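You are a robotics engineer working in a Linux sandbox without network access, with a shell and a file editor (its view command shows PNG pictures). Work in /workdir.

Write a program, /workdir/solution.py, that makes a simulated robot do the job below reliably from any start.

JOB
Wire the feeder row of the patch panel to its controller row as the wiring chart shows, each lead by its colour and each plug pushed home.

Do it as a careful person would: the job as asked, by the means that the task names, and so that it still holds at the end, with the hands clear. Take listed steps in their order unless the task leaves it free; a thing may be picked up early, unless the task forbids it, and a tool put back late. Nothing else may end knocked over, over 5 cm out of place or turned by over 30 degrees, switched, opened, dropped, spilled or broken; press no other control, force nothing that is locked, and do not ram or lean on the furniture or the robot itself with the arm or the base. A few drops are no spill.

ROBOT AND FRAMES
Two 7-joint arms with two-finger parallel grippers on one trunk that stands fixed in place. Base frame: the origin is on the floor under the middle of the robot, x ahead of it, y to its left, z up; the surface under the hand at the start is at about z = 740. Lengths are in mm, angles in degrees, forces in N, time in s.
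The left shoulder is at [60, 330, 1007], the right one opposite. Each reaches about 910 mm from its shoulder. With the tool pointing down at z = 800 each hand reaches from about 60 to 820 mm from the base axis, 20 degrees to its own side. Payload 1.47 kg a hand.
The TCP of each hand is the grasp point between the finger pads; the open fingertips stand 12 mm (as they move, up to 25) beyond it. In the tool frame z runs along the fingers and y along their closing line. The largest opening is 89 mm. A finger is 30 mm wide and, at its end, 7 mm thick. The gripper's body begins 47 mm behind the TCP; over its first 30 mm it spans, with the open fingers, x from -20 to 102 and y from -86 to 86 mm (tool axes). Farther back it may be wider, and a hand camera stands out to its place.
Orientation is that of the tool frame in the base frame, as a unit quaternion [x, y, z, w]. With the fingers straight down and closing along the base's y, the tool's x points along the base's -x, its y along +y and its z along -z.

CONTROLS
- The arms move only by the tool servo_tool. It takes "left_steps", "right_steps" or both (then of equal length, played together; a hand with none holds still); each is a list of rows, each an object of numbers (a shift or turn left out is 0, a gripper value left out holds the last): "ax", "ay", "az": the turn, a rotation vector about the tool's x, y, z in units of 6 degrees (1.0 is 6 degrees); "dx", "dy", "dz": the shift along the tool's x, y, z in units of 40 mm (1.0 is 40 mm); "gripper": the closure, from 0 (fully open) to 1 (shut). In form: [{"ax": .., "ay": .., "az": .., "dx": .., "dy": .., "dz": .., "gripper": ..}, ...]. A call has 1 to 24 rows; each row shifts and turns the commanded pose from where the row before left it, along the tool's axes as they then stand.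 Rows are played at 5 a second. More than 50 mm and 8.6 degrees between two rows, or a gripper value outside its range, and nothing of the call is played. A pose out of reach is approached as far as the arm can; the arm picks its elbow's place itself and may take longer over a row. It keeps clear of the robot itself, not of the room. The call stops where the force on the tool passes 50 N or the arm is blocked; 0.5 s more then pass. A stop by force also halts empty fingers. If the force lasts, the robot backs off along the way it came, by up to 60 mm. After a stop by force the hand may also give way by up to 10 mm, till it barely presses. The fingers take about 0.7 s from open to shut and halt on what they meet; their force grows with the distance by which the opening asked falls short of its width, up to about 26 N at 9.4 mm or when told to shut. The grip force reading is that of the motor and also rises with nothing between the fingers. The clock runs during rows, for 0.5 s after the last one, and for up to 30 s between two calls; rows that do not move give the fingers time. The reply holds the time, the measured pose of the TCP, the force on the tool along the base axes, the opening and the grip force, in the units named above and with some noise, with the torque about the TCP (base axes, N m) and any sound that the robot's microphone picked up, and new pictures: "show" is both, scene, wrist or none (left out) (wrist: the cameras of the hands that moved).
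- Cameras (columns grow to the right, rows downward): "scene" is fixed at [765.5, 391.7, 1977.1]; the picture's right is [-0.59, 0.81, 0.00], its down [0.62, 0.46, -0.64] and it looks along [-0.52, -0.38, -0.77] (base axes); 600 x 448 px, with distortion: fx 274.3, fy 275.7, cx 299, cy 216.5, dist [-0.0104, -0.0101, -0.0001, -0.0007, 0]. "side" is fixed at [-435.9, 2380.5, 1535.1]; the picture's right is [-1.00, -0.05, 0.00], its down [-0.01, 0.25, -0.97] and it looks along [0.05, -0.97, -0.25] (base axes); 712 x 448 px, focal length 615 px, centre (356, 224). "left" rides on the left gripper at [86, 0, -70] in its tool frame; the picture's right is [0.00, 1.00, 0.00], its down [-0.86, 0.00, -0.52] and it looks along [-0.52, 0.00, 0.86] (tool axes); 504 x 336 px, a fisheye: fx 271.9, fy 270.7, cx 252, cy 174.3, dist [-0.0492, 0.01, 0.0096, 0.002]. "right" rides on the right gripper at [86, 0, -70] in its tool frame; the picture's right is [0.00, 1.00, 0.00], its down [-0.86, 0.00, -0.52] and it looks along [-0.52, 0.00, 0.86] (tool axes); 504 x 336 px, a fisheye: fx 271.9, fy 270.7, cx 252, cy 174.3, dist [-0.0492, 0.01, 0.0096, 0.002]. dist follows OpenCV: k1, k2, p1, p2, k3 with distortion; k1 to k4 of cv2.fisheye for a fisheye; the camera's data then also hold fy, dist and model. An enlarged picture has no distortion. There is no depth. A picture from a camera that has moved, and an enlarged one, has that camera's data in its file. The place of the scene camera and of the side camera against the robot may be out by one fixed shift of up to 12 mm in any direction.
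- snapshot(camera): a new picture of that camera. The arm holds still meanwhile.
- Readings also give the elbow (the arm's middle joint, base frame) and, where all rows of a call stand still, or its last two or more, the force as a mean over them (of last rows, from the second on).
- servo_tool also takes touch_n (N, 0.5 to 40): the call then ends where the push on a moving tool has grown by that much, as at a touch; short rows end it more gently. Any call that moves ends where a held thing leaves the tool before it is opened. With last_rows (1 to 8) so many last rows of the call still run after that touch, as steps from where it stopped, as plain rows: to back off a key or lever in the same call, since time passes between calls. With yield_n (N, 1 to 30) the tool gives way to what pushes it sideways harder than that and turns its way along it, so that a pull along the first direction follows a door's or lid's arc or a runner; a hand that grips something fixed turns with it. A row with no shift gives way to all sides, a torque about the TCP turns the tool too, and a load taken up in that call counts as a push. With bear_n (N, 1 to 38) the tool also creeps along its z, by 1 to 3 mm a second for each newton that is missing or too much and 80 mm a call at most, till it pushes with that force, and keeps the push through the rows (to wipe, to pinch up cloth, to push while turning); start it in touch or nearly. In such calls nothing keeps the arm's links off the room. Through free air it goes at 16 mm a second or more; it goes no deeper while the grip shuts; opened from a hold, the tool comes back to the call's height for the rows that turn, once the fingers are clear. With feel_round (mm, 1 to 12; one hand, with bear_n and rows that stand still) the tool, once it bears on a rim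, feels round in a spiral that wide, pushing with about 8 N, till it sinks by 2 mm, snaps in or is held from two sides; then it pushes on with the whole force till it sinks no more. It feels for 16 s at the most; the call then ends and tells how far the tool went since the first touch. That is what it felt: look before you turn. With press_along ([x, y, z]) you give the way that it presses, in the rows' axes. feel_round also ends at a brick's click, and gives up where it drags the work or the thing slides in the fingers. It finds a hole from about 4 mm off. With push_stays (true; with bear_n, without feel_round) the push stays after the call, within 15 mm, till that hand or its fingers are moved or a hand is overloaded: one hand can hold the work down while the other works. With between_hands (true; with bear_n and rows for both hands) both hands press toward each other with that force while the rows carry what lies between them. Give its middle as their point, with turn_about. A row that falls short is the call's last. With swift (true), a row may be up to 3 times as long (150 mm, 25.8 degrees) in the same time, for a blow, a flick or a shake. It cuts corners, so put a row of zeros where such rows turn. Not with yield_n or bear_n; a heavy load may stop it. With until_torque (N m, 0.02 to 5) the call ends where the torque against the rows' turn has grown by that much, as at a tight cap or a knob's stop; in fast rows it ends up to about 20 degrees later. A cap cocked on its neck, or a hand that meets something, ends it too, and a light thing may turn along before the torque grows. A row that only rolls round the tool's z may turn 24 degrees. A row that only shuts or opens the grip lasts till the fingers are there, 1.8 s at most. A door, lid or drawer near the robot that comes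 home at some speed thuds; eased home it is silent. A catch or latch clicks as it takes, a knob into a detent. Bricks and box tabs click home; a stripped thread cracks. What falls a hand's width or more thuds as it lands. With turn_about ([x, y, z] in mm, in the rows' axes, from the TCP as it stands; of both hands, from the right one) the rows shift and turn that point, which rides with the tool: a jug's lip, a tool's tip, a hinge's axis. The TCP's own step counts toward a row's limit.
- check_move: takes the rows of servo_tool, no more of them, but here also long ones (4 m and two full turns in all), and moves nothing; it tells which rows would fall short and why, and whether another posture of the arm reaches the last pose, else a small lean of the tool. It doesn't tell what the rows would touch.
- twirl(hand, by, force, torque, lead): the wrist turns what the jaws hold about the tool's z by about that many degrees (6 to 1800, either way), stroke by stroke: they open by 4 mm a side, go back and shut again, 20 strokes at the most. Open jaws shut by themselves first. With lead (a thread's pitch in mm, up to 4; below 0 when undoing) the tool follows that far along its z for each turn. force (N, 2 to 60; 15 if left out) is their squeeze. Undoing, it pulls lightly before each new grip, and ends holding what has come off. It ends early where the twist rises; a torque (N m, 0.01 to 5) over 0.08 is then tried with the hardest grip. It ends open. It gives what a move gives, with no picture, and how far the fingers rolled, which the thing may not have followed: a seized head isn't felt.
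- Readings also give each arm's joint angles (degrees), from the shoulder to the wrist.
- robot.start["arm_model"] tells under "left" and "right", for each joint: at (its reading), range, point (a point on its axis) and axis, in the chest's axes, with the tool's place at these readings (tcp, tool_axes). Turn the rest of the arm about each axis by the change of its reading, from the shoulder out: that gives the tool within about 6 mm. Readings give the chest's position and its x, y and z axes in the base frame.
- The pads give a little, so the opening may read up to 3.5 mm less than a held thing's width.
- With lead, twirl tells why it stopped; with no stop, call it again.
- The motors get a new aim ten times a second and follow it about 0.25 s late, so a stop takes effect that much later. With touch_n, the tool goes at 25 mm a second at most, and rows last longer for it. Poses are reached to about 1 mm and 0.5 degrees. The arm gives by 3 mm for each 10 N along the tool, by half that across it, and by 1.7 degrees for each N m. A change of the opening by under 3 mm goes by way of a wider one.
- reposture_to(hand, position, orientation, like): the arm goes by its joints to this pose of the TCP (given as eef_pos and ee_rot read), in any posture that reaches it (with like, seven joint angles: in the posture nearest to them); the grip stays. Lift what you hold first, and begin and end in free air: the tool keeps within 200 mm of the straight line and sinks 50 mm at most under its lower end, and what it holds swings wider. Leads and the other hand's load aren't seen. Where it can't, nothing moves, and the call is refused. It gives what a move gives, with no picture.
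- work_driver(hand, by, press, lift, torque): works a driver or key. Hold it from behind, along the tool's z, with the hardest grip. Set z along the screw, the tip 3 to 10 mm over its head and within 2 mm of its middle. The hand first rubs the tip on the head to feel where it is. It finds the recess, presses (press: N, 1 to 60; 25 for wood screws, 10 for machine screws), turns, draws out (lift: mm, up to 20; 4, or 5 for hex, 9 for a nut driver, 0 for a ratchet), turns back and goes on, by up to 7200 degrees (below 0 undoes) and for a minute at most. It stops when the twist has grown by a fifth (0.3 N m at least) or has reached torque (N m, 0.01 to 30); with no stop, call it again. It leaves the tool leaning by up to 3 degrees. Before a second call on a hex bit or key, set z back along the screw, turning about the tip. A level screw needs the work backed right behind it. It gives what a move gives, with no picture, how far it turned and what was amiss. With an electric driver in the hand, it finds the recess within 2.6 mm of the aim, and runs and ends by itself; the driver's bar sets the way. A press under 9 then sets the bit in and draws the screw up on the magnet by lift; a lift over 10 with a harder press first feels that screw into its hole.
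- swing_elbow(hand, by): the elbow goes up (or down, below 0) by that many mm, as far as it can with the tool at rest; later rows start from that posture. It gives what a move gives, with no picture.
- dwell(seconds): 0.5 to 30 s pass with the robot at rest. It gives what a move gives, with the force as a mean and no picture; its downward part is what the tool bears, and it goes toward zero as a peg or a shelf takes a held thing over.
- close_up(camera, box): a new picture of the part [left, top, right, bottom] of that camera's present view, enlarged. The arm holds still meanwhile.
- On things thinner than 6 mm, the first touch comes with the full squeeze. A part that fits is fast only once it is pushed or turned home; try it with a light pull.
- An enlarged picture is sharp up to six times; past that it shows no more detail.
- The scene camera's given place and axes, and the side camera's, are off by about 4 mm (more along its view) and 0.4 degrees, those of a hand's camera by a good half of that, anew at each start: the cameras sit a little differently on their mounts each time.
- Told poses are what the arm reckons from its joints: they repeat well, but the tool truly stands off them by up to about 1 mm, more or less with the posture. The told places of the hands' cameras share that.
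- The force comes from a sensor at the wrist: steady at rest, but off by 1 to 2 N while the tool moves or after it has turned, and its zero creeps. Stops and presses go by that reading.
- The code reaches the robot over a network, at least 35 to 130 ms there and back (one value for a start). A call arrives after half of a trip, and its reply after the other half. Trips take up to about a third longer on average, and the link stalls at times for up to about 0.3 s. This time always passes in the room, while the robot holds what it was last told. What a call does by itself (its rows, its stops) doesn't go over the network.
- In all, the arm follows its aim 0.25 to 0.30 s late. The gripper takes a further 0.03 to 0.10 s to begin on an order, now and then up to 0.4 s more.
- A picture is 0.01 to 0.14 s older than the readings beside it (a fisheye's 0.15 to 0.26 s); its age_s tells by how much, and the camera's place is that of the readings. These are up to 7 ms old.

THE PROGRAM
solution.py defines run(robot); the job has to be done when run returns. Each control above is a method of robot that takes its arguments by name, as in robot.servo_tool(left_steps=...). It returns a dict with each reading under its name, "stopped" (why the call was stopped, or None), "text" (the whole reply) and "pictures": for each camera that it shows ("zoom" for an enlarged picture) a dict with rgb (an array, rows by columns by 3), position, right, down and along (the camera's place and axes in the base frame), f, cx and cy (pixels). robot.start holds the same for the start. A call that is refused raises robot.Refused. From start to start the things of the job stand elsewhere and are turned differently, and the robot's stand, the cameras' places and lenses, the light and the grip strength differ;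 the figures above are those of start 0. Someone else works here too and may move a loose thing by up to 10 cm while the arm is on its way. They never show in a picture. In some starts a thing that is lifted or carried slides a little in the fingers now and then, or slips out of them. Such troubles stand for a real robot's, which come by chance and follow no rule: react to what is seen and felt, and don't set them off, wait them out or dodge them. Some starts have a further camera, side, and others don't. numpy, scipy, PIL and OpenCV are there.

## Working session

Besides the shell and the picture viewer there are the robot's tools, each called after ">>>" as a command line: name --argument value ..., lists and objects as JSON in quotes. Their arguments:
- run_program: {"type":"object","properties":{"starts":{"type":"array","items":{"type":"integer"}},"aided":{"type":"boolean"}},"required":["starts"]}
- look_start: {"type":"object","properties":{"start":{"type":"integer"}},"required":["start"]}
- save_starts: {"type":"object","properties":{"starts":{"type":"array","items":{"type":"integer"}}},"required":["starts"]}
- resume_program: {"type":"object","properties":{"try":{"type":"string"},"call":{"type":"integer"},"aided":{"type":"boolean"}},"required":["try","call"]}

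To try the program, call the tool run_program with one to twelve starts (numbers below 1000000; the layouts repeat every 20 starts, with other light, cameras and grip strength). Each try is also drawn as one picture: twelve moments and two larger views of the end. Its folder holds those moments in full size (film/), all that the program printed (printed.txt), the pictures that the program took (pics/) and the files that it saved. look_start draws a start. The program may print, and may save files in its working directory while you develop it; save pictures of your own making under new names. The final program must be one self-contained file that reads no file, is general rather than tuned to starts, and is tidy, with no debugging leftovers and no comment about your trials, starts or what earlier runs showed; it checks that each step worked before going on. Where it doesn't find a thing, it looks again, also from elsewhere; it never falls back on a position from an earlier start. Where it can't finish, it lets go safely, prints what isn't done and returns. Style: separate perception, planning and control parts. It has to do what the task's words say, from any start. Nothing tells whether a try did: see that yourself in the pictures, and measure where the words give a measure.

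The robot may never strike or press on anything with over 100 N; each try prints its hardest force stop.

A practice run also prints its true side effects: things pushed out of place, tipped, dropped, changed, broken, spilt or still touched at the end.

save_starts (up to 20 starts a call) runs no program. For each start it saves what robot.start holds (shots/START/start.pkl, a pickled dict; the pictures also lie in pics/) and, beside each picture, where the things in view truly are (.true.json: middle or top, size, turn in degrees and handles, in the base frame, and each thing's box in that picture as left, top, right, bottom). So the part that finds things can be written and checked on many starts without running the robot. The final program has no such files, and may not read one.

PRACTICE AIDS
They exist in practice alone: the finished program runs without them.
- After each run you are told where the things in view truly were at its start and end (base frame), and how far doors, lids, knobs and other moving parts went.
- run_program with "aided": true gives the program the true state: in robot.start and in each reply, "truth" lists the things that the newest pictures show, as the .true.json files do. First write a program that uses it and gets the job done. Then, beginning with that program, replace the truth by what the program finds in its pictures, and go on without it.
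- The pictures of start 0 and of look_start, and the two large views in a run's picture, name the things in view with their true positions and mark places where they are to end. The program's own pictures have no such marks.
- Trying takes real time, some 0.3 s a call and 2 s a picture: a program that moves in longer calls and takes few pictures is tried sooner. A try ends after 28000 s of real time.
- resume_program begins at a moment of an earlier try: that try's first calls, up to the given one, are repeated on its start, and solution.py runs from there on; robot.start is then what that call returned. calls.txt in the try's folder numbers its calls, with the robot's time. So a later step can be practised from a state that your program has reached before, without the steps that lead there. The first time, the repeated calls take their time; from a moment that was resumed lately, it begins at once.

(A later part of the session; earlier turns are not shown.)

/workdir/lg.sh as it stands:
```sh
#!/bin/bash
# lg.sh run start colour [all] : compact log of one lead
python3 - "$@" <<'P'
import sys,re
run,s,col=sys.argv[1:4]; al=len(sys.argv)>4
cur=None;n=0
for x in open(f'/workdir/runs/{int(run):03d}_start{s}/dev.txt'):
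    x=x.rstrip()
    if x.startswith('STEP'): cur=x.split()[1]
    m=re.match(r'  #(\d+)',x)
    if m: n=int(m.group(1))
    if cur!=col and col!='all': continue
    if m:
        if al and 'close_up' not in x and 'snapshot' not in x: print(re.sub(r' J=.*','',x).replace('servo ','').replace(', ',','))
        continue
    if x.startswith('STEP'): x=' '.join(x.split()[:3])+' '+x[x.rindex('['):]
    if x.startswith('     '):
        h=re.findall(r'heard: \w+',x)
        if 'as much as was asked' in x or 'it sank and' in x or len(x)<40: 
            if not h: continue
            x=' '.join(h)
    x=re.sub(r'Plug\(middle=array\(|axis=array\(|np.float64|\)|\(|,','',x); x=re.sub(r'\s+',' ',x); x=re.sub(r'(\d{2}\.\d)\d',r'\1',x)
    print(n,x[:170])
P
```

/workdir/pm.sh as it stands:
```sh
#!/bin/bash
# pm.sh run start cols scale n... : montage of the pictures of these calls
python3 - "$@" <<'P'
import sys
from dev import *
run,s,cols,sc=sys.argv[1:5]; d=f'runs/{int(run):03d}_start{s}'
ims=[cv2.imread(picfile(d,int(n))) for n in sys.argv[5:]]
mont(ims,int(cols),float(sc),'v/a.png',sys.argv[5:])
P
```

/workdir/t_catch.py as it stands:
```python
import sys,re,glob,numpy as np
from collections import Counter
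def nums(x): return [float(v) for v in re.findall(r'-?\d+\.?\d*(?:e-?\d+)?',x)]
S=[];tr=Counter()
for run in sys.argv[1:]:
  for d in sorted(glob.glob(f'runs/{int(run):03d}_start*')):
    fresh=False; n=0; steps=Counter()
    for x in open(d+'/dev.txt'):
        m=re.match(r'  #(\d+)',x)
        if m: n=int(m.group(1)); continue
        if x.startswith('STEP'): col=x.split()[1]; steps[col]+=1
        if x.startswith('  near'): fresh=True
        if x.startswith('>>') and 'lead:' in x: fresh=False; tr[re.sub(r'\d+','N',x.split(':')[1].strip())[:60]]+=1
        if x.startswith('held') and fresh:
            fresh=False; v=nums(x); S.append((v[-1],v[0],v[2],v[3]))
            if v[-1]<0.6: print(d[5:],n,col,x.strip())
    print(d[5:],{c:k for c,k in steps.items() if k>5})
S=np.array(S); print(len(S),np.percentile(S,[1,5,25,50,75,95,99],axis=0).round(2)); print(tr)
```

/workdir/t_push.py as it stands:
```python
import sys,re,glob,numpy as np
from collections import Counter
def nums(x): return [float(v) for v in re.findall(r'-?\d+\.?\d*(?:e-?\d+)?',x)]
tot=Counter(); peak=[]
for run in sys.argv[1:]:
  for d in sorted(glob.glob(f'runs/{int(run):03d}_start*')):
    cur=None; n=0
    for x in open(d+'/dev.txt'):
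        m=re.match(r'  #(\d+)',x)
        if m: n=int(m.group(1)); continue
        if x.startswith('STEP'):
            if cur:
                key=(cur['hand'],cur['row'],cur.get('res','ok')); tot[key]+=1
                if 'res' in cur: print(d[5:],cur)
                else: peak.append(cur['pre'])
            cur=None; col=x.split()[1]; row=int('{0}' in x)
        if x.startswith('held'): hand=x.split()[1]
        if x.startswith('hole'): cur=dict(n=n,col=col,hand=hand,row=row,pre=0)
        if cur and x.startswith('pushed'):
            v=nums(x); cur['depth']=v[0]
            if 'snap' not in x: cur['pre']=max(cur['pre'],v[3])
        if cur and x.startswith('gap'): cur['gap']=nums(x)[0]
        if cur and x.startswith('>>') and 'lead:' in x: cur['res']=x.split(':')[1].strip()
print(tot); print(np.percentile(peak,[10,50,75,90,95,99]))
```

>>> run_program --starts '[103,113,114,116,118,105,108,109,119,101,115,112]'

```text
start 103: the program ran to its end; ended at 1834 s after 1096 calls; force stops 0; side effects: none; picture: runs/021_start103/film.png
truly, at the start (base frame, mm): red lead middle [480.0, -67.0, 743.0]; red plug middle [521.0, -144.0, 747.0], turned -163.0 degrees; red plug middle [482.0, -156.0, 747.0], turned -163.0 degrees; blue lead middle [470.0, 356.0, 743.0]; blue plug middle [382.0, 356.0, 747.0], turned 77.0 degrees; blue plug middle [391.0, 395.0, 747.0], turned 77.0 degrees; yellow lead middle [451.0, -202.0, 743.0]; yellow plug middle [519.0, -258.0, 747.0], turned -143.0 degrees; yellow plug middle [487.0, -283.0, 747.0], turned -144.0 degrees; green lead middle [540.0, 132.0, 743.0]; green plug middle [518.0, 218.0, 747.0], turned 1.0 degrees; green plug middle [558.0, 218.0, 747.0], turned 1.0 degrees; white lead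 middle [489.0, 105.0, 743.0]; white plug middle [536.0, 30.0, 747.0], turned -161.0 degrees; white plug middle [498.0, 17.0, 747.0], turned -161.0 degrees; orange lead middle [396.0, -210.0, 745.0]
truly, at the end (base frame, mm): red lead middle [352.0, 195.0, 862.0]; red plug middle [408.0, 195.0, 791.0], turned -76.0 degrees; red plug middle [342.0, 150.0, 792.0], turned 170.0 degrees; blue lead middle [374.0, 200.0, 816.0]; blue plug middle [342.0, 195.0, 791.0], turned -57.0 degrees; blue plug middle [408.0, 150.0, 791.0], turned -138.0 degrees; yellow lead middle [398.0, 56.0, 812.0]; yellow plug middle [342.0, 15.0, 791.0], turned -99.0 degrees; yellow plug middle [408.0, 105.0, 791.0], turned -157.0 degrees; green lead middle [383.0, 109.0, 825.0]; green plug middle [408.0, 60.0, 791.0], turned -8.0 degrees; green plug middle [342.0, 105.0, 791.0], turned 144.0 degrees; white lead middle [370.0, -25.0, 806.0]; white plug middle [342.0, -75.0, 791.0], turned -6.0 degrees; white plug middle [408.0, 15.0, 791.0], turned 131.0 degrees; orange lead middle [372.0, 30.0, 837.0]
all leads are plugged home

start 113: the program ran to its end; ended at 1081 s after 658 calls; force stops 0; side effects: none; picture: runs/021_start113/film.png
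truly, at the start (base frame, mm): red lead middle [471.0, -207.0, 743.0]; red plug middle [511.0, -275.0, 747.0], turned -147.0 degrees; red plug middle [478.0, -297.0, 747.0], turned -147.0 degrees; blue lead middle [387.0, 162.0, 743.0]; blue plug middle [304.0, 191.0, 747.0], turned 58.0 degrees; blue plug middle [325.0, 225.0, 747.0], turned 58.0 degrees; yellow lead middle [627.0, -266.0, 743.0]; yellow plug middle [645.0, -352.0, 747.0], turned 178.0 degrees; yellow plug middle [605.0, -351.0, 747.0], turned 178.0 degrees; green lead middle [533.0, 44.0, 744.0]; green plug middle [491.0, 121.0, 747.0], turned 16.0 degrees; green plug middle [530.0, 132.0, 747.0], turned 14.0 degrees; white lead middle [556.0, 42.0, 745.0]; white plug middle [526.0, -40.0, 747.0], turned 152.0 degrees; white plug middle [495.0, -22.0, 747.0], turned 148.0 degrees; orange lead middle [407.0, -314.0, 743.0]
truly, at the end (base frame, mm): red lead middle [369.0, -14.0, 837.0]; red plug middle [342.0, 0.0, 791.0], turned -44.0 degrees; red plug middle [408.0, 45.0, 791.0], turned -152.0 degrees; blue lead middle [363.0, -13.0, 841.0]; blue plug middle [408.0, 0.0, 791.0], turned 10.0 degrees; blue plug middle [342.0, 45.0, 791.0], turned -76.0 degrees; yellow lead middle [394.0, -98.0, 825.0]; yellow plug middle [342.0, -135.0, 791.0], turned -84.0 degrees; yellow plug middle [408.0, -45.0, 791.0], turned 51.0 degrees; green lead middle [361.0, -95.0, 817.0]; green plug middle [408.0, -90.0, 791.0], turned -7.0 degrees; green plug middle [342.0, -45.0, 791.0], turned -63.0 degrees; white lead middle [386.0, -195.0, 814.0]; white plug middle [342.0, -225.0, 791.0], turned 56.0 degrees; white plug middle [408.0, -135.0, 791.0], turned 170.0 degrees; orange lead middle [346.0, -161.0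, 845.0]
all leads are plugged home

start 114: the program ran to its end; ended at 1015 s after 626 calls; force stops 0; side effects: none; picture: runs/021_start114/film.png
truly, at the start (base frame, mm): red lead middle [517.0, -85.0, 743.0]; red plug middle [550.0, -167.0, 747.0], turned -171.0 degrees; red plug middle [510.0, -173.0, 747.0], turned -171.0 degrees; blue lead middle [489.0, 272.0, 743.0]; blue plug middle [401.0, 278.0, 747.0], turned 72.0 degrees; blue plug middle [414.0, 316.0, 747.0], turned 72.0 degrees; yellow lead middle [545.0, -175.0, 743.0]; yellow plug middle [592.0, -250.0, 747.0], turned -161.0 degrees; yellow plug middle [554.0, -263.0, 747.0], turned -161.0 degrees; green lead middle [504.0, 142.0, 743.0]; green plug middle [479.0, 226.0, 747.0], turned 4.0 degrees; green plug middle [519.0, 229.0, 747.0], turned 4.0 degrees; white lead middle [588.0, 76.0, 743.0]; white plug middle [557.0, -6.0, 747.0], turned 147.0 degrees; white plug middle [524.0, 16.0, 747.0], turned 147.0 degrees; orange lead middle [501.0, -259.0, 743.0]
truly, at the end (base frame, mm): red lead middle [351.0, 142.0, 862.0]; red plug middle [408.0, 145.0, 791.0], turned -73.0 degrees; red plug middle [342.0, 100.0, 791.0], turned 176.0 degrees; blue lead middle [383.0, 154.0, 833.0]; blue plug middle [408.0, 100.0, 791.0], turned -6.0 degrees; blue plug middle [342.0, 145.0, 791.0], turned 145.0 degrees; yellow lead middle [366.0, 12.0, 871.0]; yellow plug middle [408.0, 55.0, 791.0], turned -124.0 degrees; yellow plug middle [342.0, -35.0, 791.0], turned -84.0 degrees; green lead middle [383.0, 73.0, 828.0]; green plug middle [408.0, 10.0, 791.0], turned -78.0 degrees; green plug middle [342.0, 55.0, 791.0], turned 171.0 degrees; white lead middle [349.0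, -63.0, 855.0]; white plug middle [408.0, -35.0, 791.0], turned -23.0 degrees; white plug middle [342.0, -125.0, 791.0], turned 157.0 degrees; orange lead middle [383.0, -9.0, 849.0]
all leads are plugged home

start 116: the program ran to its end; ended at 1090 s after 638 calls; force stops 0; side effects: none; picture: runs/021_start116/film.png
truly, at the start (base frame, mm): red lead middle [557.0, -90.0, 743.0]; red plug middle [556.0, -177.0, 747.0], turned 163.0 degrees; red plug middle [518.0, -166.0, 747.0], turned 163.0 degrees; blue lead middle [451.0, 233.0, 743.0]; blue plug middle [381.0, 189.0, 747.0], turned 113.0 degrees; blue plug middle [365.0, 226.0, 747.0], turned 113.0 degrees; yellow lead middle [625.0, -238.0, 743.0]; yellow plug middle [608.0, -325.0, 747.0], turned 155.0 degrees; yellow plug middle [572.0, -308.0, 747.0], turned 155.0 degrees; green lead middle [501.0, 173.0, 743.0]; green plug middle [504.0, 261.0, 747.0], turned -15.0 degrees; green plug middle [542.0, 251.0, 747.0], turned -15.0 degrees; white lead middle [631.0, 29.0, 743.0]; white plug middle [595.0, -51.0, 747.0], turned 143.0 degrees; white plug middle [563.0, -27.0, 747.0], turned 143.0 degrees; orange lead middle [524.0, -368.0, 743.0]
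truly, at the end (base frame, mm): red lead middle [372.0, 33.0, 831.0]; red plug middle [342.0, 50.0, 792.0], turned -8.0 degrees; red plug middle [408.0, 95.0, 791.0], turned -128.0 degrees; blue lead middle [366.0, 47.0, 861.0]; blue plug middle [342.0, 95.0, 791.0], turned 174.0 degrees; blue plug middle [408.0, 50.0, 791.0], turned -81.0 degrees; yellow lead middle [390.0, -72.0, 823.0]; yellow plug middle [342.0, -85.0, 791.0], turned -8.0 degrees; yellow plug middle [408.0, 5.0, 791.0], turned -82.0 degrees; green lead middle [403.0, 19.0, 826.0]; green plug middle [342.0, 5.0, 791.0], turned -165.0 degrees; green plug middle [408.0, -40.0, 791.0], turned 46.0 degrees; white lead middle [380.0, -111.0, 814.0]; white plug middle [342.0, -175.0, 791.0], turned 153.0 degrees; white plug middle [408.0, -85.0, 791.0], turned 68.0 degrees; orange lead middle [347.0, -110.0, 847.0]
all leads are plugged home

start 118: the program ran to its end; ended at 1185 s after 721 calls; force stops 0; side effects: none; picture: runs/021_start118/film.png
truly, at the start (base frame, mm): red lead middle [554.0, -57.0, 743.0]; red plug middle [547.0, -145.0, 747.0], turned 163.0 degrees; red plug middle [509.0, -133.0, 747.0], turned 163.0 degrees; blue lead middle [435.0, 303.0, 743.0]; blue plug middle [349.0, 287.0, 747.0], turned 88.0 degrees; blue plug middle [351.0, 327.0, 747.0], turned 88.0 degrees; yellow lead middle [607.0, -189.0, 743.0]; yellow plug middle [606.0, -277.0, 747.0], turned 166.0 degrees; yellow plug middle [568.0, -268.0, 747.0], turned 166.0 degrees; green lead middle [523.0, 152.0, 743.0]; green plug middle [467.0, 221.0, 747.0], turned 26.0 degrees; green plug middle [503.0, 238.0, 747.0], turned 26.0 degrees; white lead middle [598.0, 141.0,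 743.0]; white plug middle [570.0, 57.0, 747.0], turned 148.0 degrees; white plug middle [535.0, 78.0, 747.0], turned 148.0 degrees; orange lead middle [391.0, -335.0, 743.0]
truly, at the end (base frame, mm): red lead middle [353.0, 140.0, 864.0]; red plug middle [408.0, 145.0, 791.0], turned -74.0 degrees; red plug middle [342.0, 100.0, 791.0], turned -179.0 degrees; blue lead middle [390.0, 116.0, 811.0]; blue plug middle [408.0, 100.0, 791.0], turned 86.0 degrees; blue plug middle [342.0, 145.0, 791.0], turned 64.0 degrees; yellow lead middle [362.0, 9.0, 870.0]; yellow plug middle [408.0, 55.0, 791.0], turned -139.0 degrees; yellow plug middle [342.0, -35.0, 791.0], turned -125.0 degrees; green lead middle [363.0, 25.0, 843.0]; green plug middle [342.0, 55.0, 791.0], turned 122.0 degrees; green plug middle [408.0, 10.0, 791.0], turned 36.0 degrees; white lead middle [364.0, -71.0, 871.0]; white plug middle [408.0, -35.0, 791.0], turned -117.0 degrees; white plug middle [342.0, -125.0, 792.0], turned -126.0 degrees; orange lead middle [358.0, -25.0, 857.0]
all leads are plugged home

start 105: the program ran to its end; ended at 926 s after 547 calls; force stops 0; side effects: none; picture: runs/021_start105/film.png
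truly, at the start (base frame, mm): red lead middle [452.0, 6.0, 743.0]; red plug middle [468.0, -81.0, 747.0], turned 177.0 degrees; red plug middle [428.0, -79.0, 747.0], turned 177.0 degrees; blue lead middle [394.0, 336.0, 743.0]; blue plug middle [309.0, 361.0, 747.0], turned 61.0 degrees; blue plug middle [329.0, 395.0, 747.0], turned 61.0 degrees; yellow lead middle [486.0, -89.0, 743.0]; yellow plug middle [504.0, -165.0, 747.0], turned -163.0 degrees; yellow plug middle [466.0, -177.0, 747.0], turned -163.0 degrees; green lead middle [505.0, 220.0, 743.0]; green plug middle [453.0, 292.0, 747.0], turned 23.0 degrees; green plug middle [490.0, 307.0, 747.0], turned 23.0 degrees; white lead middle [430.0, 219.0, 743.0]; white plug middle [484.0, 154.0, 747.0], turned -146.0 degrees; white plug middle [450.0, 131.0, 747.0], turned -146.0 degrees; orange lead middle [427.0, -127.0, 751.0]
truly, at the end (base frame, mm): red lead middle [303.0, 240.0, 865.0]; red plug middle [358.0, 245.0, 791.0], turned -78.0 degrees; red plug middle [292.0, 200.0, 791.0], turned -174.0 degrees; blue lead middle [328.0, 262.0, 826.0]; blue plug middle [358.0, 200.0, 792.0], turned -65.0 degrees; blue plug middle [292.0, 245.0, 791.0], turned -164.0 degrees; yellow lead middle [300.0, 133.0, 849.0]; yellow plug middle [358.0, 155.0, 791.0], turned -119.0 degrees; yellow plug middle [292.0, 65.0, 791.0], turned 160.0 degrees; green lead middle [328.0, 173.0, 832.0]; green plug middle [358.0, 110.0, 791.0], turned -69.0 degrees; green plug middle [292.0, 155.0, 791.0], turned -164.0 degrees; white lead middle [298.0, 46.0, 848.0]; white plug middle [358.0, 65.0, 791.0], turned -51.0 degrees; white plug middle [292.0, -25.0, 791.0], turned -179.0 degrees; orange lead middle [310.0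, 49.0, 808.0]
all leads are plugged home

start 108: the program ran to its end; ended at 855 s after 517 calls; force stops 0; side effects: none; picture: runs/021_start108/film.png
truly, at the start (base frame, mm): red lead middle [413.0, -124.0, 745.0]; red plug middle [482.0, -178.0, 747.0], turned -141.0 degrees; red plug middle [451.0, -203.0, 747.0], turned -142.0 degrees; blue lead middle [479.0, 352.0, 743.0]; blue plug middle [395.0, 327.0, 747.0], turned 94.0 degrees; blue plug middle [392.0, 367.0, 747.0], turned 94.0 degrees; yellow lead middle [459.0, 22.0, 743.0]; yellow plug middle [470.0, -65.0, 747.0], turned 174.0 degrees; yellow plug middle [430.0, -61.0, 747.0], turned 174.0 degrees; green lead middle [488.0, 233.0, 753.0]; green plug middle [464.0, 294.0, 747.0], turned -4.0 degrees; green plug middle [503.0, 291.0, 747.0], turned -4.0 degrees; white lead middle [500.0, 261.0, 745.0]; white plug middle [536.0, 180.0, 747.0], turned -169.0 degrees; white plug middle [496.0, 172.0, 747.0], turned -170.0 degrees; orange lead middle [379.0, -176.0, 746.0]
truly, at the end (base frame, mm): red lead middle [303.0, 237.0, 867.0]; red plug middle [358.0, 245.0, 791.0], turned -87.0 degrees; red plug middle [292.0, 200.0, 791.0], turned -165.0 degrees; blue lead middle [328.0, 262.0, 828.0]; blue plug middle [358.0, 200.0, 792.0], turned -60.0 degrees; blue plug middle [292.0, 245.0, 791.0], turned -167.0 degrees; yellow lead middle [299.0, 124.0, 861.0]; yellow plug middle [358.0, 155.0, 791.0], turned -75.0 degrees; yellow plug middle [292.0, 65.0, 791.0], turned -172.0 degrees; green lead middle [312.0, 160.0, 832.0]; green plug middle [358.0, 110.0, 791.0], turned -30.0 degrees; green plug middle [292.0, 155.0, 791.0], turned -137.0 degrees; white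 lead middle [303.0, 41.0, 848.0]; white plug middle [358.0, 65.0, 791.0], turned 43.0 degrees; white plug middle [292.0, -25.0, 791.0], turned 13.0 degrees; orange lead middle [317.0, 64.0, 838.0]
all leads are plugged home

start 109: the program ran to its end; ended at 797 s after 503 calls; force stops 0; side effects: none; picture: runs/021_start109/film.png
truly, at the start (base frame, mm): red lead middle [495.0, -182.0, 743.0]; red plug middle [479.0, -269.0, 747.0], turned 160.0 degrees; red plug middle [443.0, -253.0, 747.0], turned 153.0 degrees; blue lead middle [332.0, 322.0, 743.0]; blue plug middle [254.0, 283.0, 747.0], turned 104.0 degrees; blue plug middle [244.0, 321.0, 747.0], turned 104.0 degrees; yellow lead middle [603.0, -64.0, 743.0]; yellow plug middle [599.0, -152.0, 747.0], turned 164.0 degrees; yellow plug middle [560.0, -140.0, 747.0], turned 164.0 degrees; green lead middle [453.0, 130.0, 746.0]; green plug middle [446.0, 186.0, 747.0], turned 32.0 degrees; green plug middle [480.0, 207.0, 747.0], turned 32.0 degrees; white lead middle [519.0, 171.0, 744.0]; white plug middle [491.0, 88.0, 747.0], turned 150.0 degrees; white plug middle [457.0, 108.0, 747.0], turned 150.0 degrees; orange lead middle [424.0, -183.0, 743.0]
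truly, at the end (base frame, mm): red lead middle [302.0, 192.0, 863.0]; red plug middle [358.0, 195.0, 791.0], turned -75.0 degrees; red plug middle [292.0, 150.0, 791.0], turned 179.0 degrees; blue lead middle [329.0, 212.0, 831.0]; blue plug middle [358.0, 150.0, 791.0], turned -72.0 degrees; blue plug middle [292.0, 195.0, 791.0], turned -161.0 degrees; yellow lead middle [295.0, 77.0, 855.0]; yellow plug middle [358.0, 105.0, 791.0], turned -73.0 degrees; yellow plug middle [292.0, 15.0, 791.0], turned 180.0 degrees; green lead middle [355.0, 116.0, 829.0]; green plug middle [358.0, 60.0, 791.0], turned -76.0 degrees; green plug middle [292.0, 105.0, 791.0], turned 178.0 degrees; white lead middle [296.0, -5.0, 847.0]; white plug middle [358.0, 15.0, 791.0], turned -58.0 degrees; white plug middle [292.0, -75.0, 791.0], turned -167.0 degrees; orange lead middle [305.0, 24.0, 833.0]
all leads are plugged home

start 119: the program ran to its end; ended at 814 s after 523 calls; force stops 0; side effects: none; picture: runs/021_start119/film.png
truly, at the start (base frame, mm): red lead middle [448.0, -237.0, 743.0]; red plug middle [486.0, -317.0, 747.0], turned -167.0 degrees; red plug middle [447.0, -325.0, 747.0], turned -167.0 degrees; blue lead middle [343.0, 124.0, 743.0]; blue plug middle [254.0, 135.0, 747.0], turned 60.0 degrees; blue plug middle [274.0, 169.0, 747.0], turned 60.0 degrees; yellow lead middle [578.0, -260.0, 743.0]; yellow plug middle [569.0, -347.0, 747.0], turned 161.0 degrees; yellow plug middle [532.0, -334.0, 747.0], turned 161.0 degrees; green lead middle [460.0, 78.0, 743.0]; green plug middle [446.0, 165.0, 747.0], turned -4.0 degrees; green plug middle [486.0, 163.0, 747.0], turned -4.0 degrees; white lead middle [512.0,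 -70.0, 744.0]; white plug middle [528.0, -157.0, 747.0], turned 178.0 degrees; white plug middle [488.0, -155.0, 747.0], turned 178.0 degrees; orange lead middle [407.0, -403.0, 743.0]
truly, at the end (base frame, mm): red lead middle [326.0, -18.0, 830.0]; red plug middle [292.0, 0.0, 791.0], turned -15.0 degrees; red plug middle [358.0, 45.0, 791.0], turned -120.0 degrees; blue lead middle [306.0, -3.0, 860.0]; blue plug middle [292.0, 45.0, 791.0], turned 10.0 degrees; blue plug middle [358.0, 0.0, 791.0], turned -86.0 degrees; yellow lead middle [336.0, -121.0, 825.0]; yellow plug middle [292.0, -135.0, 791.0], turned -12.0 degrees; yellow plug middle [358.0, -45.0, 791.0], turned -116.0 degrees; green lead middle [302.0, -86.0, 864.0]; green plug middle [292.0, -45.0, 791.0], turned -6.0 degrees; green plug middle [358.0, -90.0, 791.0], turned -104.0 degrees; white lead middle [344.0, -206.0, 811.0]; white plug middle [292.0, -225.0, 791.0], turned -12.0 degrees; white plug middle [358.0, -135.0, 791.0], turned -115.0 degrees; orange lead middle [305.0, -164.0, 852.0]
all leads are plugged home

start 101: the program ran to its end; ended at 798 s after 521 calls; force stops 0; side effects: none; picture: runs/021_start101/film.png
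truly, at the start (base frame, mm): red lead middle [632.0, -220.0, 745.0]; red plug middle [634.0, -308.0, 747.0], turned 170.0 degrees; red plug middle [594.0, -300.0, 747.0], turned 168.0 degrees; blue lead middle [482.0, 177.0, 743.0]; blue plug middle [394.0, 170.0, 747.0], turned 82.0 degrees; blue plug middle [400.0, 210.0, 747.0], turned 82.0 degrees; yellow lead middle [681.0, -246.0, 743.0]; yellow plug middle [738.0, -314.0, 747.0], turned -153.0 degrees; yellow plug middle [702.0, -332.0, 747.0], turned -155.0 degrees; green lead middle [680.0, 139.0, 743.0]; green plug middle [622.0, 205.0, 747.0], turned 28.0 degrees; green plug middle [657.0, 224.0, 747.0], turned 29.0 degrees; white lead middle [583.0, -17.0, 743.0]; white plug middle [635.0, -87.0, 747.0], turned -154.0 degrees; white plug middle [599.0, -105.0, 747.0], turned -154.0 degrees; orange lead middle [581.0, -327.0, 743.0]
truly, at the end (base frame, mm): red lead middle [475.0, -16.0, 824.0]; red plug middle [442.0, 0.0, 791.0], turned -5.0 degrees; red plug middle [508.0, 45.0, 791.0], turned -143.0 degrees; blue lead middle [450.0, 0.0, 859.0]; blue plug middle [442.0, 45.0, 791.0], turned 13.0 degrees; blue plug middle [508.0, 0.0, 791.0], turned -111.0 degrees; yellow lead middle [487.0, -122.0, 825.0]; yellow plug middle [442.0, -135.0, 791.0], turned -8.0 degrees; yellow plug middle [508.0, -45.0, 791.0], turned -131.0 degrees; green lead middle [450.0, -90.0, 858.0]; green plug middle [442.0, -45.0, 791.0], turned 20.0 degrees; green plug middle [508.0, -90.0, 791.0], turned -114.0 degrees; white lead middle [500.0, -208.0, 812.0]; white plug middle [442.0, -225.0, 792.0], turned -6.0 degrees; white plug middle [508.0, -135.0, 791.0], turned -150.0 degrees; orange lead middle [443.0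, -154.0, 843.0]
all leads are plugged home

start 115: the program ran to its end; ended at 821 s after 533 calls; force stops 0; side effects: none; picture: runs/021_start115/film.png
truly, at the start (base frame, mm): red lead middle [586.0, -21.0, 743.0]; red plug middle [639.0, -90.0, 747.0], turned -154.0 degrees; red plug middle [603.0, -108.0, 747.0], turned -154.0 degrees; blue lead middle [587.0, 378.0, 743.0]; blue plug middle [514.0, 330.0, 747.0], turned 110.0 degrees; blue plug middle [500.0, 367.0, 747.0], turned 110.0 degrees; yellow lead middle [721.0, -188.0, 743.0]; yellow plug middle [696.0, -272.0, 747.0], turned 151.0 degrees; yellow plug middle [662.0, -253.0, 747.0], turned 151.0 degrees; green lead middle [586.0, 248.0, 743.0]; green plug middle [604.0, 335.0, 747.0], turned -27.0 degrees; green plug middle [640.0, 317.0, 747.0], turned -27.0 degrees; white lead middle [684.0, 208.0, 743.0]; white plug middle [686.0, 119.0, 747.0], turned 168.0 degrees; white plug middle [647.0, 128.0, 747.0], turned 168.0 degrees; orange lead middle [529.0, -217.0, 743.0]
truly, at the end (base frame, mm): red lead middle [450.0, 198.0, 856.0]; red plug middle [508.0, 195.0, 791.0], turned -68.0 degrees; red plug middle [442.0, 150.0, 791.0], turned 156.0 degrees; blue lead middle [477.0, 211.0, 822.0]; blue plug middle [508.0, 150.0, 791.0], turned -44.0 degrees; blue plug middle [442.0, 195.0, 791.0], turned -172.0 degrees; yellow lead middle [442.0, 81.0, 846.0]; yellow plug middle [508.0, 105.0, 791.0], turned -62.0 degrees; yellow plug middle [442.0, 15.0, 791.0], turned 159.0 degrees; green lead middle [475.0, 121.0, 829.0]; green plug middle [508.0, 60.0, 791.0], turned -36.0 degrees; green plug middle [442.0, 105.0, 791.0], turned -173.0 degrees; white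 lead middle [445.0, -5.0, 843.0]; white plug middle [508.0, 15.0, 791.0], turned -38.0 degrees; white plug middle [442.0, -75.0, 791.0], turned -174.0 degrees; orange lead middle [490.0, 43.0, 837.0]
all leads are plugged home

start 112: the program ran to its end; ended at 1538 s after 834 calls; force stops 0; side effects: none; picture: runs/021_start112/film.png
truly, at the start (base frame, mm): red lead middle [472.0, -219.0, 743.0]; red plug middle [491.0, -305.0, 747.0], turned 179.0 degrees; red plug middle [451.0, -305.0, 747.0], turned 180.0 degrees; blue lead middle [397.0, 199.0, 743.0]; blue plug middle [309.0, 187.0, 747.0], turned 80.0 degrees; blue plug middle [316.0, 226.0, 747.0], turned 80.0 degrees; yellow lead middle [589.0, -184.0, 743.0]; yellow plug middle [581.0, -273.0, 747.0], turned 158.0 degrees; yellow plug middle [544.0, -257.0, 747.0], turned 158.0 degrees; green lead middle [498.0, 102.0, 743.0]; green plug middle [439.0, 167.0, 747.0], turned 29.0 degrees; green plug middle [474.0, 187.0, 747.0], turned 29.0 degrees; white lead middle [438.0, 3.0, 743.0]; white plug middle [475.0, -78.0, 747.0], turned -168.0 degrees; white plug middle [436.0, -86.0, 747.0], turned -168.0 degrees; orange lead middle [366.0, -256.0, 743.0]
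truly, at the end (base frame, mm): red lead middle [328.0, 33.0, 826.0]; red plug middle [292.0, 50.0, 791.0], turned -15.0 degrees; red plug middle [358.0, 95.0, 791.0], turned -118.0 degrees; blue lead middle [304.0, 51.0, 862.0]; blue plug middle [292.0, 95.0, 791.0], turned 6.0 degrees; blue plug middle [358.0, 50.0, 791.0], turned -93.0 degrees; yellow lead middle [336.0, -70.0, 827.0]; yellow plug middle [292.0, -85.0, 791.0], turned -74.0 degrees; yellow plug middle [358.0, 5.0, 791.0], turned -146.0 degrees; green lead middle [301.0, -37.0, 862.0]; green plug middle [292.0, 5.0, 791.0], turned 1.0 degrees; green plug middle [358.0, -40.0, 792.0], turned -105.0 degrees; white lead middle [341.0, -162.0, 821.0]; white plug middle [292.0, -175.0, 791.0], turned -12.0 degrees; white plug middle [358.0, -85.0, 791.0], turned -120.0 degrees; orange lead middle [294.0, -112.0, 834.0]
not done: the purple lead, the white lead
```

```bash
cd /workdir; python3 t_catch.py 21; python3 t_push.py 21; grep -h "^final" runs/021_start112/dev.txt; ./lg.sh 21 112 purple | grep -v zoom | head -70
```

```text
021_start101 {'white': 6, 'purple': 6, 'yellow': 6, 'orange': 6, 'green': 6, 'red': 6, 'blue': 6}
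021_start103 560 yellow held left [ 6.17 -0.52 13.43] 35.9 tip [23.75 -0.41 37.74] 0.5
021_start103 747 purple held right [ 2.68  1.34 26.7 ] 33.4 tip [19.2   0.98 51.74] 0.38
021_start103 1006 white held right [-4.22  1.8  18.49] 36.6 tip [13.67  1.84 42.57] 0.57
021_start103 1022 white held right [-3.23 -0.32 19.62] 36.1 tip [14.44 -0.42 43.87] 0.42
021_start103 {'blue': 8, 'red': 6, 'green': 9, 'orange': 7, 'yellow': 25, 'purple': 8, 'white': 18}
021_start105 {'blue': 6, 'red': 6, 'green': 6, 'orange': 8, 'yellow': 6, 'purple': 7, 'white': 6}
021_start108 {'blue': 6, 'red': 6, 'green': 7, 'orange': 6, 'yellow': 6, 'purple': 6, 'white': 6}
021_start109 {'blue': 6, 'red': 6, 'green': 6, 'orange': 6, 'yellow': 6, 'purple': 6, 'white': 6}
021_start112 503 yellow held right [-6.06  1.09 18.86] 34.0 tip [10.7   1.07 43.74] 0.29
021_start112 {'white': 6, 'purple': 40, 'yellow': 10, 'orange': 6, 'green': 6, 'red': 6, 'blue': 6}
021_start113 267 yellow held right [ 1.08  1.54 19.88] 31.9 tip [16.94  1.46 45.35] 0.56
021_start113 {'white': 8, 'purple': 7, 'yellow': 12, 'orange': 6, 'green': 8, 'red': 6, 'blue': 8}
021_start114 {'blue': 8, 'red': 6, 'green': 8, 'orange': 6, 'yellow': 8, 'purple': 6, 'white': 8}
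021_start115 {'blue': 6, 'red': 6, 'green': 7, 'orange': 6, 'yellow': 6, 'purple': 6, 'white': 6}
021_start116 243 yellow held left [ 0.58  1.79 28.46] 35.7 tip [18.11  1.41 52.8 ] 0.56
021_start116 {'white': 8, 'purple': 6, 'yellow': 8, 'orange': 6, 'green': 9, 'red': 6, 'blue': 8}
021_start118 291 green held left [-3.09 -0.26 25.32] 32.2 tip [12.89 -0.23 50.72] 0.54
021_start118 {'blue': 9, 'red': 6, 'green': 16, 'orange': 6, 'yellow': 10, 'purple': 6, 'white': 8}
021_start119 {'white': 6, 'purple': 6, 'yellow': 6, 'orange': 7, 'green': 6, 'red': 6, 'blue': 6}
178 [[ 0.41 -4.64 18.1  32.13]
 [ 0.64 -0.14 20.87 34.18]
 [ 0.8   2.68 22.45 35.9 ]
 [ 0.88  3.59 23.14 36.6 ]
 [ 0.93  4.29 24.4  37.3 ]
 [ 0.97  5.   27.04 38.72]
 [ 0.99  5.72 27.92 39.28]]
Counter({'the left fingers closed to N mm, not on a plug': 37, 'the plug slipped from the left hand': 13, 'a plug would not go home': 11, 'its free plug was not seen hanging': 10, 'the plug slipped from the right hand': 9, 'the right fingers closed to N mm, not on a plug': 2, 'the right arm fell short': 1, "something lies in the fingers' way": 1})
021_start103 {'n': 253, 'col': 'green', 'hand': 'right', 'row': 0, 'pre': 14.2, 'depth': 16.7, 'gap': 1.6, 'res': 'a plug would not go home'}
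021_start103 {'n': 346, 'col': 'orange', 'hand': 'right', 'row': 0, 'pre': 15.1, 'depth': 16.2, 'gap': 3.41, 'res': 'a plug would not go home'}
021_start103 {'n': 602, 'col': 'yellow', 'hand': 'right', 'row': 0, 'pre': 16.0, 'depth': 22.1, 'res': 'a plug would not go home'}
021_start103 {'n': 1040, 'col': 'white', 'hand': 'right', 'row': 0, 'pre': 13.5, 'depth': 17.0, 'gap': 4.1, 'res': 'a plug would not go home'}
021_start105 {'n': 432, 'col': 'purple', 'hand': 'right', 'row': 0, 'pre': 22.0, 'depth': 14.0, 'res': 'a plug would not go home'}
021_start112 {'n': 161, 'col': 'purple', 'hand': 'right', 'row': 1, 'pre': 21.8, 'depth': 13.3, 'res': 'a plug would not go home'}
021_start112 {'n': 180, 'col': 'purple', 'hand': 'right', 'row': 1, 'pre': 10.6, 'depth': 20.3, 'res': 'a plug would not go home'}
021_start113 {'n': 175, 'col': 'purple', 'hand': 'right', 'row': 1, 'pre': 19.6, 'depth': 14.3, 'gap': 2.59, 'res': 'a plug would not go home'}
021_start118 {'n': 295, 'col': 'green', 'hand': 'right', 'row': 0, 'pre': 15.8, 'depth': 16.2, 'gap': 1.75, 'res': 'a plug would not go home'}
021_start118 {'n': 365, 'col': 'green', 'hand': 'left', 'row': 1, 'pre': 22.0, 'depth': 13.8, 'res': 'a plug would not go home'}
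021_start119 {'n': 287, 'col': 'orange', 'hand': 'right', 'row': 1, 'pre': 21.6, 'depth': 13.2, 'res': 'a plug would not go home'}
Counter({('right', 0, 'ok'): 51, ('left', 1, 'ok'): 42, ('left', 0, 'ok'): 36, ('right', 1, 'ok'): 29, ('right', 0, 'a plug would not go home'): 6, ('right', 1, 'a plug would not go home'): 4, ('left', 1, 'a plug would not go home'): 1})
[ 0.    11.1   12.7   14.03  14.83  16.701]
final {('red', 0): 1.0, ('red', 1): 0.99, ('orange', 0): 1.0, ('orange', 1): 1.0, ('yellow', 0): 1.0, ('yellow', 1): 1.0, ('green', 0): 1.0, ('green', 1): 1.0, ('blue', 0): 0.96, ('blue', 1): 1.0, ('purple', 0): 0.0, ('purple', 1): 0.0, ('white', 0): 0.0, ('white', 1): 0.0}
final {('red', 0): 1.0, ('red', 1): 1.0, ('orange', 0): 0.07, ('orange', 1): 1.0, ('yellow', 0): 1.0, ('yellow', 1): 1.0, ('green', 0): 0.0, ('green', 1): 0.95, ('blue', 0): 0.99, ('blue', 1): 1.0, ('purple', 0): 0.0, ('purple', 1): 0.0, ('white', 0): 0.31, ('white', 1): 0.0}
final {('red', 0): 0.94, ('red', 1): 0.99, ('orange', 0): 1.0, ('orange', 1): 0.93, ('yellow', 0): 1.0, ('yellow', 1): 1.0, ('green', 0): 0.0, ('green', 1): 1.0, ('blue', 0): 0.98, ('blue', 1): 1.0, ('purple', 0): 0.0, ('purple', 1): 0.0, ('white', 0): 0.27, ('white', 1): 0.95}
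final {('red', 0): 0.72, ('red', 1): 0.98, ('orange', 0): 0.99, ('orange', 1): 1.0, ('yellow', 0): 1.0, ('yellow', 1): 1.0, ('green', 0): 0.98, ('green', 1): 0.98, ('blue', 0): 0.97, ('blue', 1): 0.99, ('purple', 0): 0.0, ('purple', 1): 0.0, ('white', 0): 0.07, ('white', 1): 0.63}
108 STEP purple set []
108 candidate purple 1.0 [525.4 271.7 748.0] [-0.13 0.99 0. ]
111 confirm [484.6 269.0 747.9] [-0.06 1. 0.05] 1.0 0.0
112 confirm [524.6 271.7 748.3] [-0.06 1. 0.03] 0.98 0.0
112 pick left 1.0 [484.6 269.0 747.9] [-0.06 1. 0.05] [-0.4 -0.3 1.49 1.7 0.4 0.5]
114 confirm [485.8 268.8 748.8] [-0.07 1. 0.05] 1.0 0.0
117 STEP purple set ['left']
120 hanging [484.8 1.73 818.2] [ 0.06 0.08 -1. ]
125  near [485.0 -1.64 822.1] [ 0.05 0.07 -1. ] 0.82
128 held right [ 4.25 1.23 23.9 ] 36.3 tip [21.9 1.5 48.1 ] 0.93
128 STEP purple set ['left']
130 STEP purple set []
132 hanging [482.1 -21.5 820.2] [-0.03 0.01 -1. ]
137  near [482.9 -15.7 826.1] [-0.03 0.02 -1. ] 0.98
140 held left [ 3.22 0.27 23.4] 36.7 tip [21.1 0.01 47.5] 0.78
140 STEP purple set []
142 held left [ 4.55 0.23 21.1] 35.8 tip [22.1 -0.03 45.5] 0.96
144 held left [ 4.28 0.34 21.7] 36.9 tip [22.3 0.07 45.7] 0.9
144 hole [ 1.03 -0.31 0.63]
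146 entered 6.6 [-0.6 0.3 3. ] [ 0.16 -0.12 -7.23]
147 pushed 8.9 [-0.5 0.2 3.4] [ 0.05 0.01 -9.54] []
148 pushed 10.1 [-0.5 2. 8.9] [ 0.21 -0.02 -10.7] []
149 pushed 10.9 [-1.7 1.3 11.1] [ 0.12 -0.07 -11.5 ] []
150 pushed 11.7 [-0.4 1.6 14. ] [ 0.19 -0.14 -12.2] []
151 heard: snap
151 pushed 15.6 [-0.1 -0.7 10.3] [ -0.04 -1.07 -16.2] ['heard: snap']
152 pushed 15.7 [-0.2 0. 15.3] [ 0.02 -1.1 -16.3] ['heard: snap']
153 gap -1.06 1
157 STEP purple {0} []
159 held right [ 2.49 2.05 24.8] 38.7 tip [21.2 2.1 48.2] 0.83
161 held right [ 1.48 2.29 26.8 ] 38.6 tip [20.1 2.26 50.2] 0.78
161 hole [-0.26 -0.36 0.11]
163 entered 1.2 [-0.2 -0.2 1.2] [ 0.36 -0.21 -1.3 ]
164 felt 7.0 [0.2 0. 0.1] [ 1.71 -1.25 -7.09]
165 pushed 6.9 [-0.9 -0.4 5.4] [ 1.79 -1.28 -7.01] []
166 pushed 7.2 [-2.6 -1. 14.3] [ 1.68 -1.28 -7.26] []
167 pushed 8.4 [-0.6 -0.5 16.2] [ 2.73 -1.73 -8.48] []
168 pushed 9.4 [-0.3 -2.5 20.7] [ 4. -2.12 -9.52] []
169 pushed 9.9 [ 0.8 -2.3 20.5] [ 4.7 -2.62 -9.97] []
170 pushed 10.6 [ 2.3 -3. 20.4] [ 5.61 -3.13 -10.6] []
171 pushed 11.0 [ 2.9 -1. 19.6] [ 6.56 -4.04 -11.1 ] []
172 pushed 12.5 [ 4.1 -3.4 18.5] [ 8.03 -4.66 -12.6] []
173 pushed 13.3 [ 4. -2.5 21.8] [ 8.36 -4.92 -13.3] []
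176 held right [-3.67 2.26 26.3] 36.7 tip [14.2 2.08 50.4] 0.76
176 >> purple lead: a plug would not go home
176 STEP purple {0} []
178 held right [-3.56 2.43 26.2 ] 34.6 tip [13.4 2.22 50.9] 0.75
180 held right [-3.03 2.04 25.2] 34.8 tip [14.1 1.77 49.9] 0.8
180 hole [-0.23 -0.32 0.09]
182 entered 3.1 [ 0. -0.2 1.8] [ 0.52 -0.13 -3.19]
183  ['the right tool went since the first touch: [-4.1 2.6 -8.6]']
183 felt 11.8 [-0.4 -5.2 9.4] [ -4.13 1.68 -11.8]
184 pushed 13.2 [ 1. -2.9 10.6] [ -3.07 2.52 -13.2] []
185 pushed 15.3 [ 2.1 -1.9 10.2] [ -1.93 1.98 -15.4] []
186 pushed 18.1 [ 3.1 -1.7 10.2] [ -0.83 1.66 -18.1] []
187 pushed 20.3 [ 3.3 -1.5 10. ] [ -0.63 1.56 -20.3] []
190 held right [-7.44 2.64 17.5] 33.4 tip [ 9.06 2.53 42.6] 0.46
190 >> purple lead: a plug would not go home
190 STEP purple {0} ['right']
191 >> purple lead: the right arm fell short
191 STEP purple {0} ['right']
194 heard: pop
195 >> purple lead: the left fingers closed to 0 mm not on a plug
199 STEP purple {0} ['right']
203 >> purple lead: the left fingers closed to 0 mm not on a plug
207 STEP purple {0} ['right']
211 >> purple lead: the left fingers closed to 0 mm not on a plug
215 STEP purple {0} ['right']
219 >> purple lead: the left fingers closed to 0 mm not on a plug
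223 STEP purple {0} ['right']
```

View /workdir/runs/021_start112/film.png

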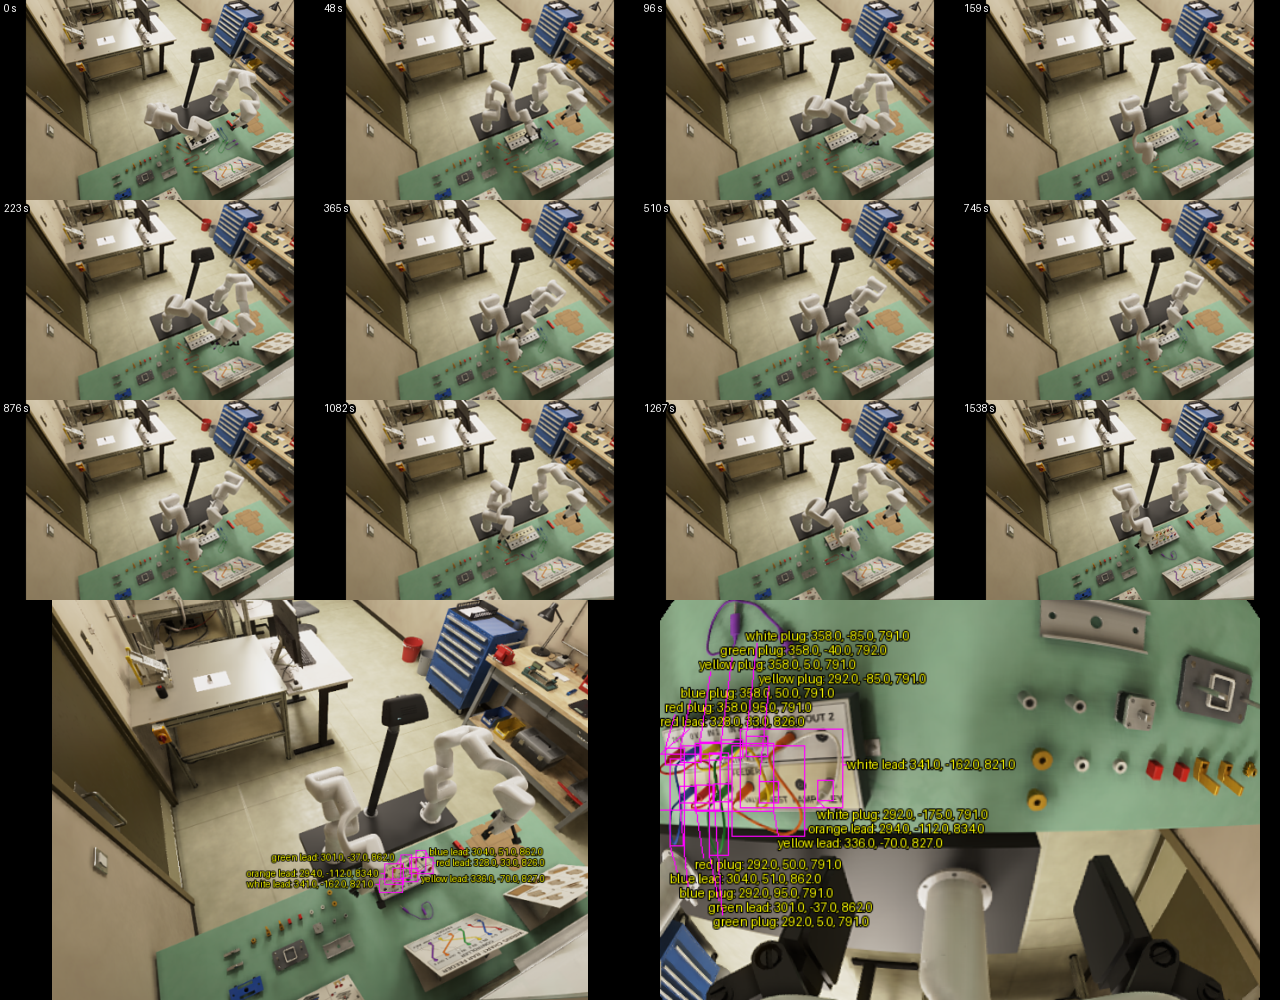

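```bash
cd /workdir && grep -A1 -E "^  #(15[4-9]|16[0-4]|18[6-9]|19[0-9]) " runs/021_start112/dev.txt | cut -c1-200 | grep -v "^--" | tail -42; ./pm.sh 21 112 3 1.0 159 161 176 178 180 190
```

```text
  #154 t=252.1 servo L n=1  p=[292.0, -122.3, 815.2] F=[-0.2, 0.0, 0.0] op=26.2 J=[-4, 44, 76, 130, 89, -22, 48]
  #155 t=253.6 servo L n=4  p=[292.0, -78.4, 864.9] F=[0.2, 0.0, 0.1] op=26.2 J=[-19, 48, 92, 131, 107, -31, 28]
  #156 t=257.8 servo L n=18  p=[381.0, 340.2, 1049.2] F=[0.2, -0.6, 0.2] op=26.2 J=[-74, 43, 112, 109, 141, -90, -136]
  #157 t=263.9 repos L n=0  p=[379.9, 340.2, 1050.6] F=[0.1, 0.2, 0.0] op=26.2 J=[-2, -31, 0, 132, 0, 79, -2]
STEP purple {0} {'right': Plug(middle=array([ 4.25,  1.23, 23.9 ]), axis=array([0.59, 0.01, 0.81]))} []
  #158 t=266.3 servo R n=9  p=[367.3, -180.6, 893.2] F=[-0.2, -0.1, 0.2] op=14.1 J=[6, 3, 5, 128, 23, 79, 30]
  #159 close_up right [191, 145, 328, 282]
held right [ 2.49  2.05 24.89] 38.7 tip [21.26  2.1  48.29] 0.83
  #160 t=270.3 servo R n=16  p=[370.4, -181.2, 837.6] F=[-0.5, -0.1, 0.2] op=14.1 J=[6, 11, 4, 129, 24, 73, 27]
  #161 close_up right [184, 128, 338, 283]
held right [ 1.48  2.29 26.8 ] 38.6 tip [20.18  2.26 50.26] 0.78
  #162 t=271.7 servo R n=3  p=[370.9, -182.5, 836.1] F=[-0.4, 0.0, 0.1] op=14.1 J=[6, 11, 4, 129, 24, 72, 26]
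  #163 t=273.7 servo R n=8 {'touch_n': 9} p=[371.8, -182.4, 831.8] F=[-0.6, -0.2, 1.3] op=14.1 J=[6, 12, 4, 129, 24, 72, 26]
       ["stopped in row 7 (right hand): the force on the tool changed by as much as was asked; the commanded pose now lies on the row's line, as far along as the tool got"]
  #164 t=286.7 servo R n=3 {'bear_n': 14, 'feel_round': 4} p=[375.4, -184.5, 825.2] F=[-0.2, 0.0, 0.2] op=14.1 J=[5, 15, 4, 126, 24, 74, 24]
       ['the right tool went since the first touch: [3.4, -2.0, -6.2]', 'stopped in row 3 (right hand): it sank and bears again, or is held from two sides; the commanded pose is now the measured one']
  #186 t=349.7 servo R n=2  p=[371.9, -181.4, 812.0] F=[2.8, -1.6, 9.7] op=13.7 J=[7, 12, 5, 131, 23, 66, 26]
pushed 18.1 [ 3.1 -1.7 10.2] [ -0.83   1.66 -18.16] []
  #187 t=350.7 servo R n=2  p=[372.1, -181.5, 809.8] F=[3.0, -1.4, 9.5] op=13.7 J=[7, 12, 5, 131, 23, 66, 26]
pushed 20.3 [ 3.3 -1.5 10. ] [ -0.63   1.56 -20.36] []
  #188 t=352.7 servo R n=7  p=[368.7, -181.2, 829.8] F=[0.0, 0.2, -0.3] op=13.7 J=[7, 9, 5, 132, 22, 68, 27]
  #189 t=354.5 servo R n=6  p=[372.4, -181.2, 919.4] F=[0.1, 0.0, -0.1] op=13.7 J=[6, 1, 5, 126, 21, 83, 31]
  #190 close_up right [195, 157, 327, 289]
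held right [-7.44  2.64 17.59] 33.4 tip [ 9.06  2.53 42.65] 0.46
  #191 t=356.3 servo R n=5  p=[423.2, -210.1, 951.3] F=[-11.2, 6.9, -14.0] op=13.7 J=[1, -3, 0, 126, 30, 78, 48]
>> purple lead: the right arm fell short
  #192 t=357.1 servo R n=1  p=[426.8, -212.6, 954.7] F=[-16.8, 11.0, -21.6] op=13.7 J=[1, -3, 0, 125, 30, 79, 49]
  #193 t=361.8 servo L n=20  p=[291.5, -83.0, 820.1] F=[-0.2, 0.0, 0.2] op=29.6 J=[12, 12, 50, 141, 84, 8, 67]
  #194 t=363.8 servo L n=7  p=[291.7, -120.5, 816.2] F=[0.3, -0.1, 0.1] op=29.6 J=[17, 19, 50, 136, 76, 2, 75]
       ['heard: pop']
  #195 t=365.0 servo L n=1  p=[291.7, -120.6, 816.3] F=[0.1, -0.1, 0.1] op=0.0 J=[18, 19, 49, 136, 74, 2, 78]
>> purple lead: the left fingers closed to 0 mm, not on a plug
  #196 t=366.0 servo L n=1  p=[291.7, -120.6, 816.3] F=[-0.1, -0.1, -0.2] op=25.8 J=[18, 19, 49, 136, 74, 2, 78]
  #197 t=367.4 servo L n=4  p=[290.9, -80.6, 872.9] F=[0.0, -0.2, 0.1] op=25.8 J=[14, -2, 46, 144, 70, 19, 87]
  #198 t=371.6 servo L n=18  p=[380.9, 340.8, 1048.8] F=[0.0, 0.0, 0.0] op=25.8 J=[3, -31, -4, 132, -2, 79, 0]
  #199 t=372.5 repos L n=0  p=[380.2, 338.9, 1050.1] F=[-0.2, -0.6, -0.5] op=25.8 J=[-2, -31, 0, 132, 0, 79, -2]
STEP purple {0} {'right': Plug(middle=array([-3.03,  2.04, 25.29]), axis=array([ 0.57, -0.01,  0.82]))} ['right']
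```

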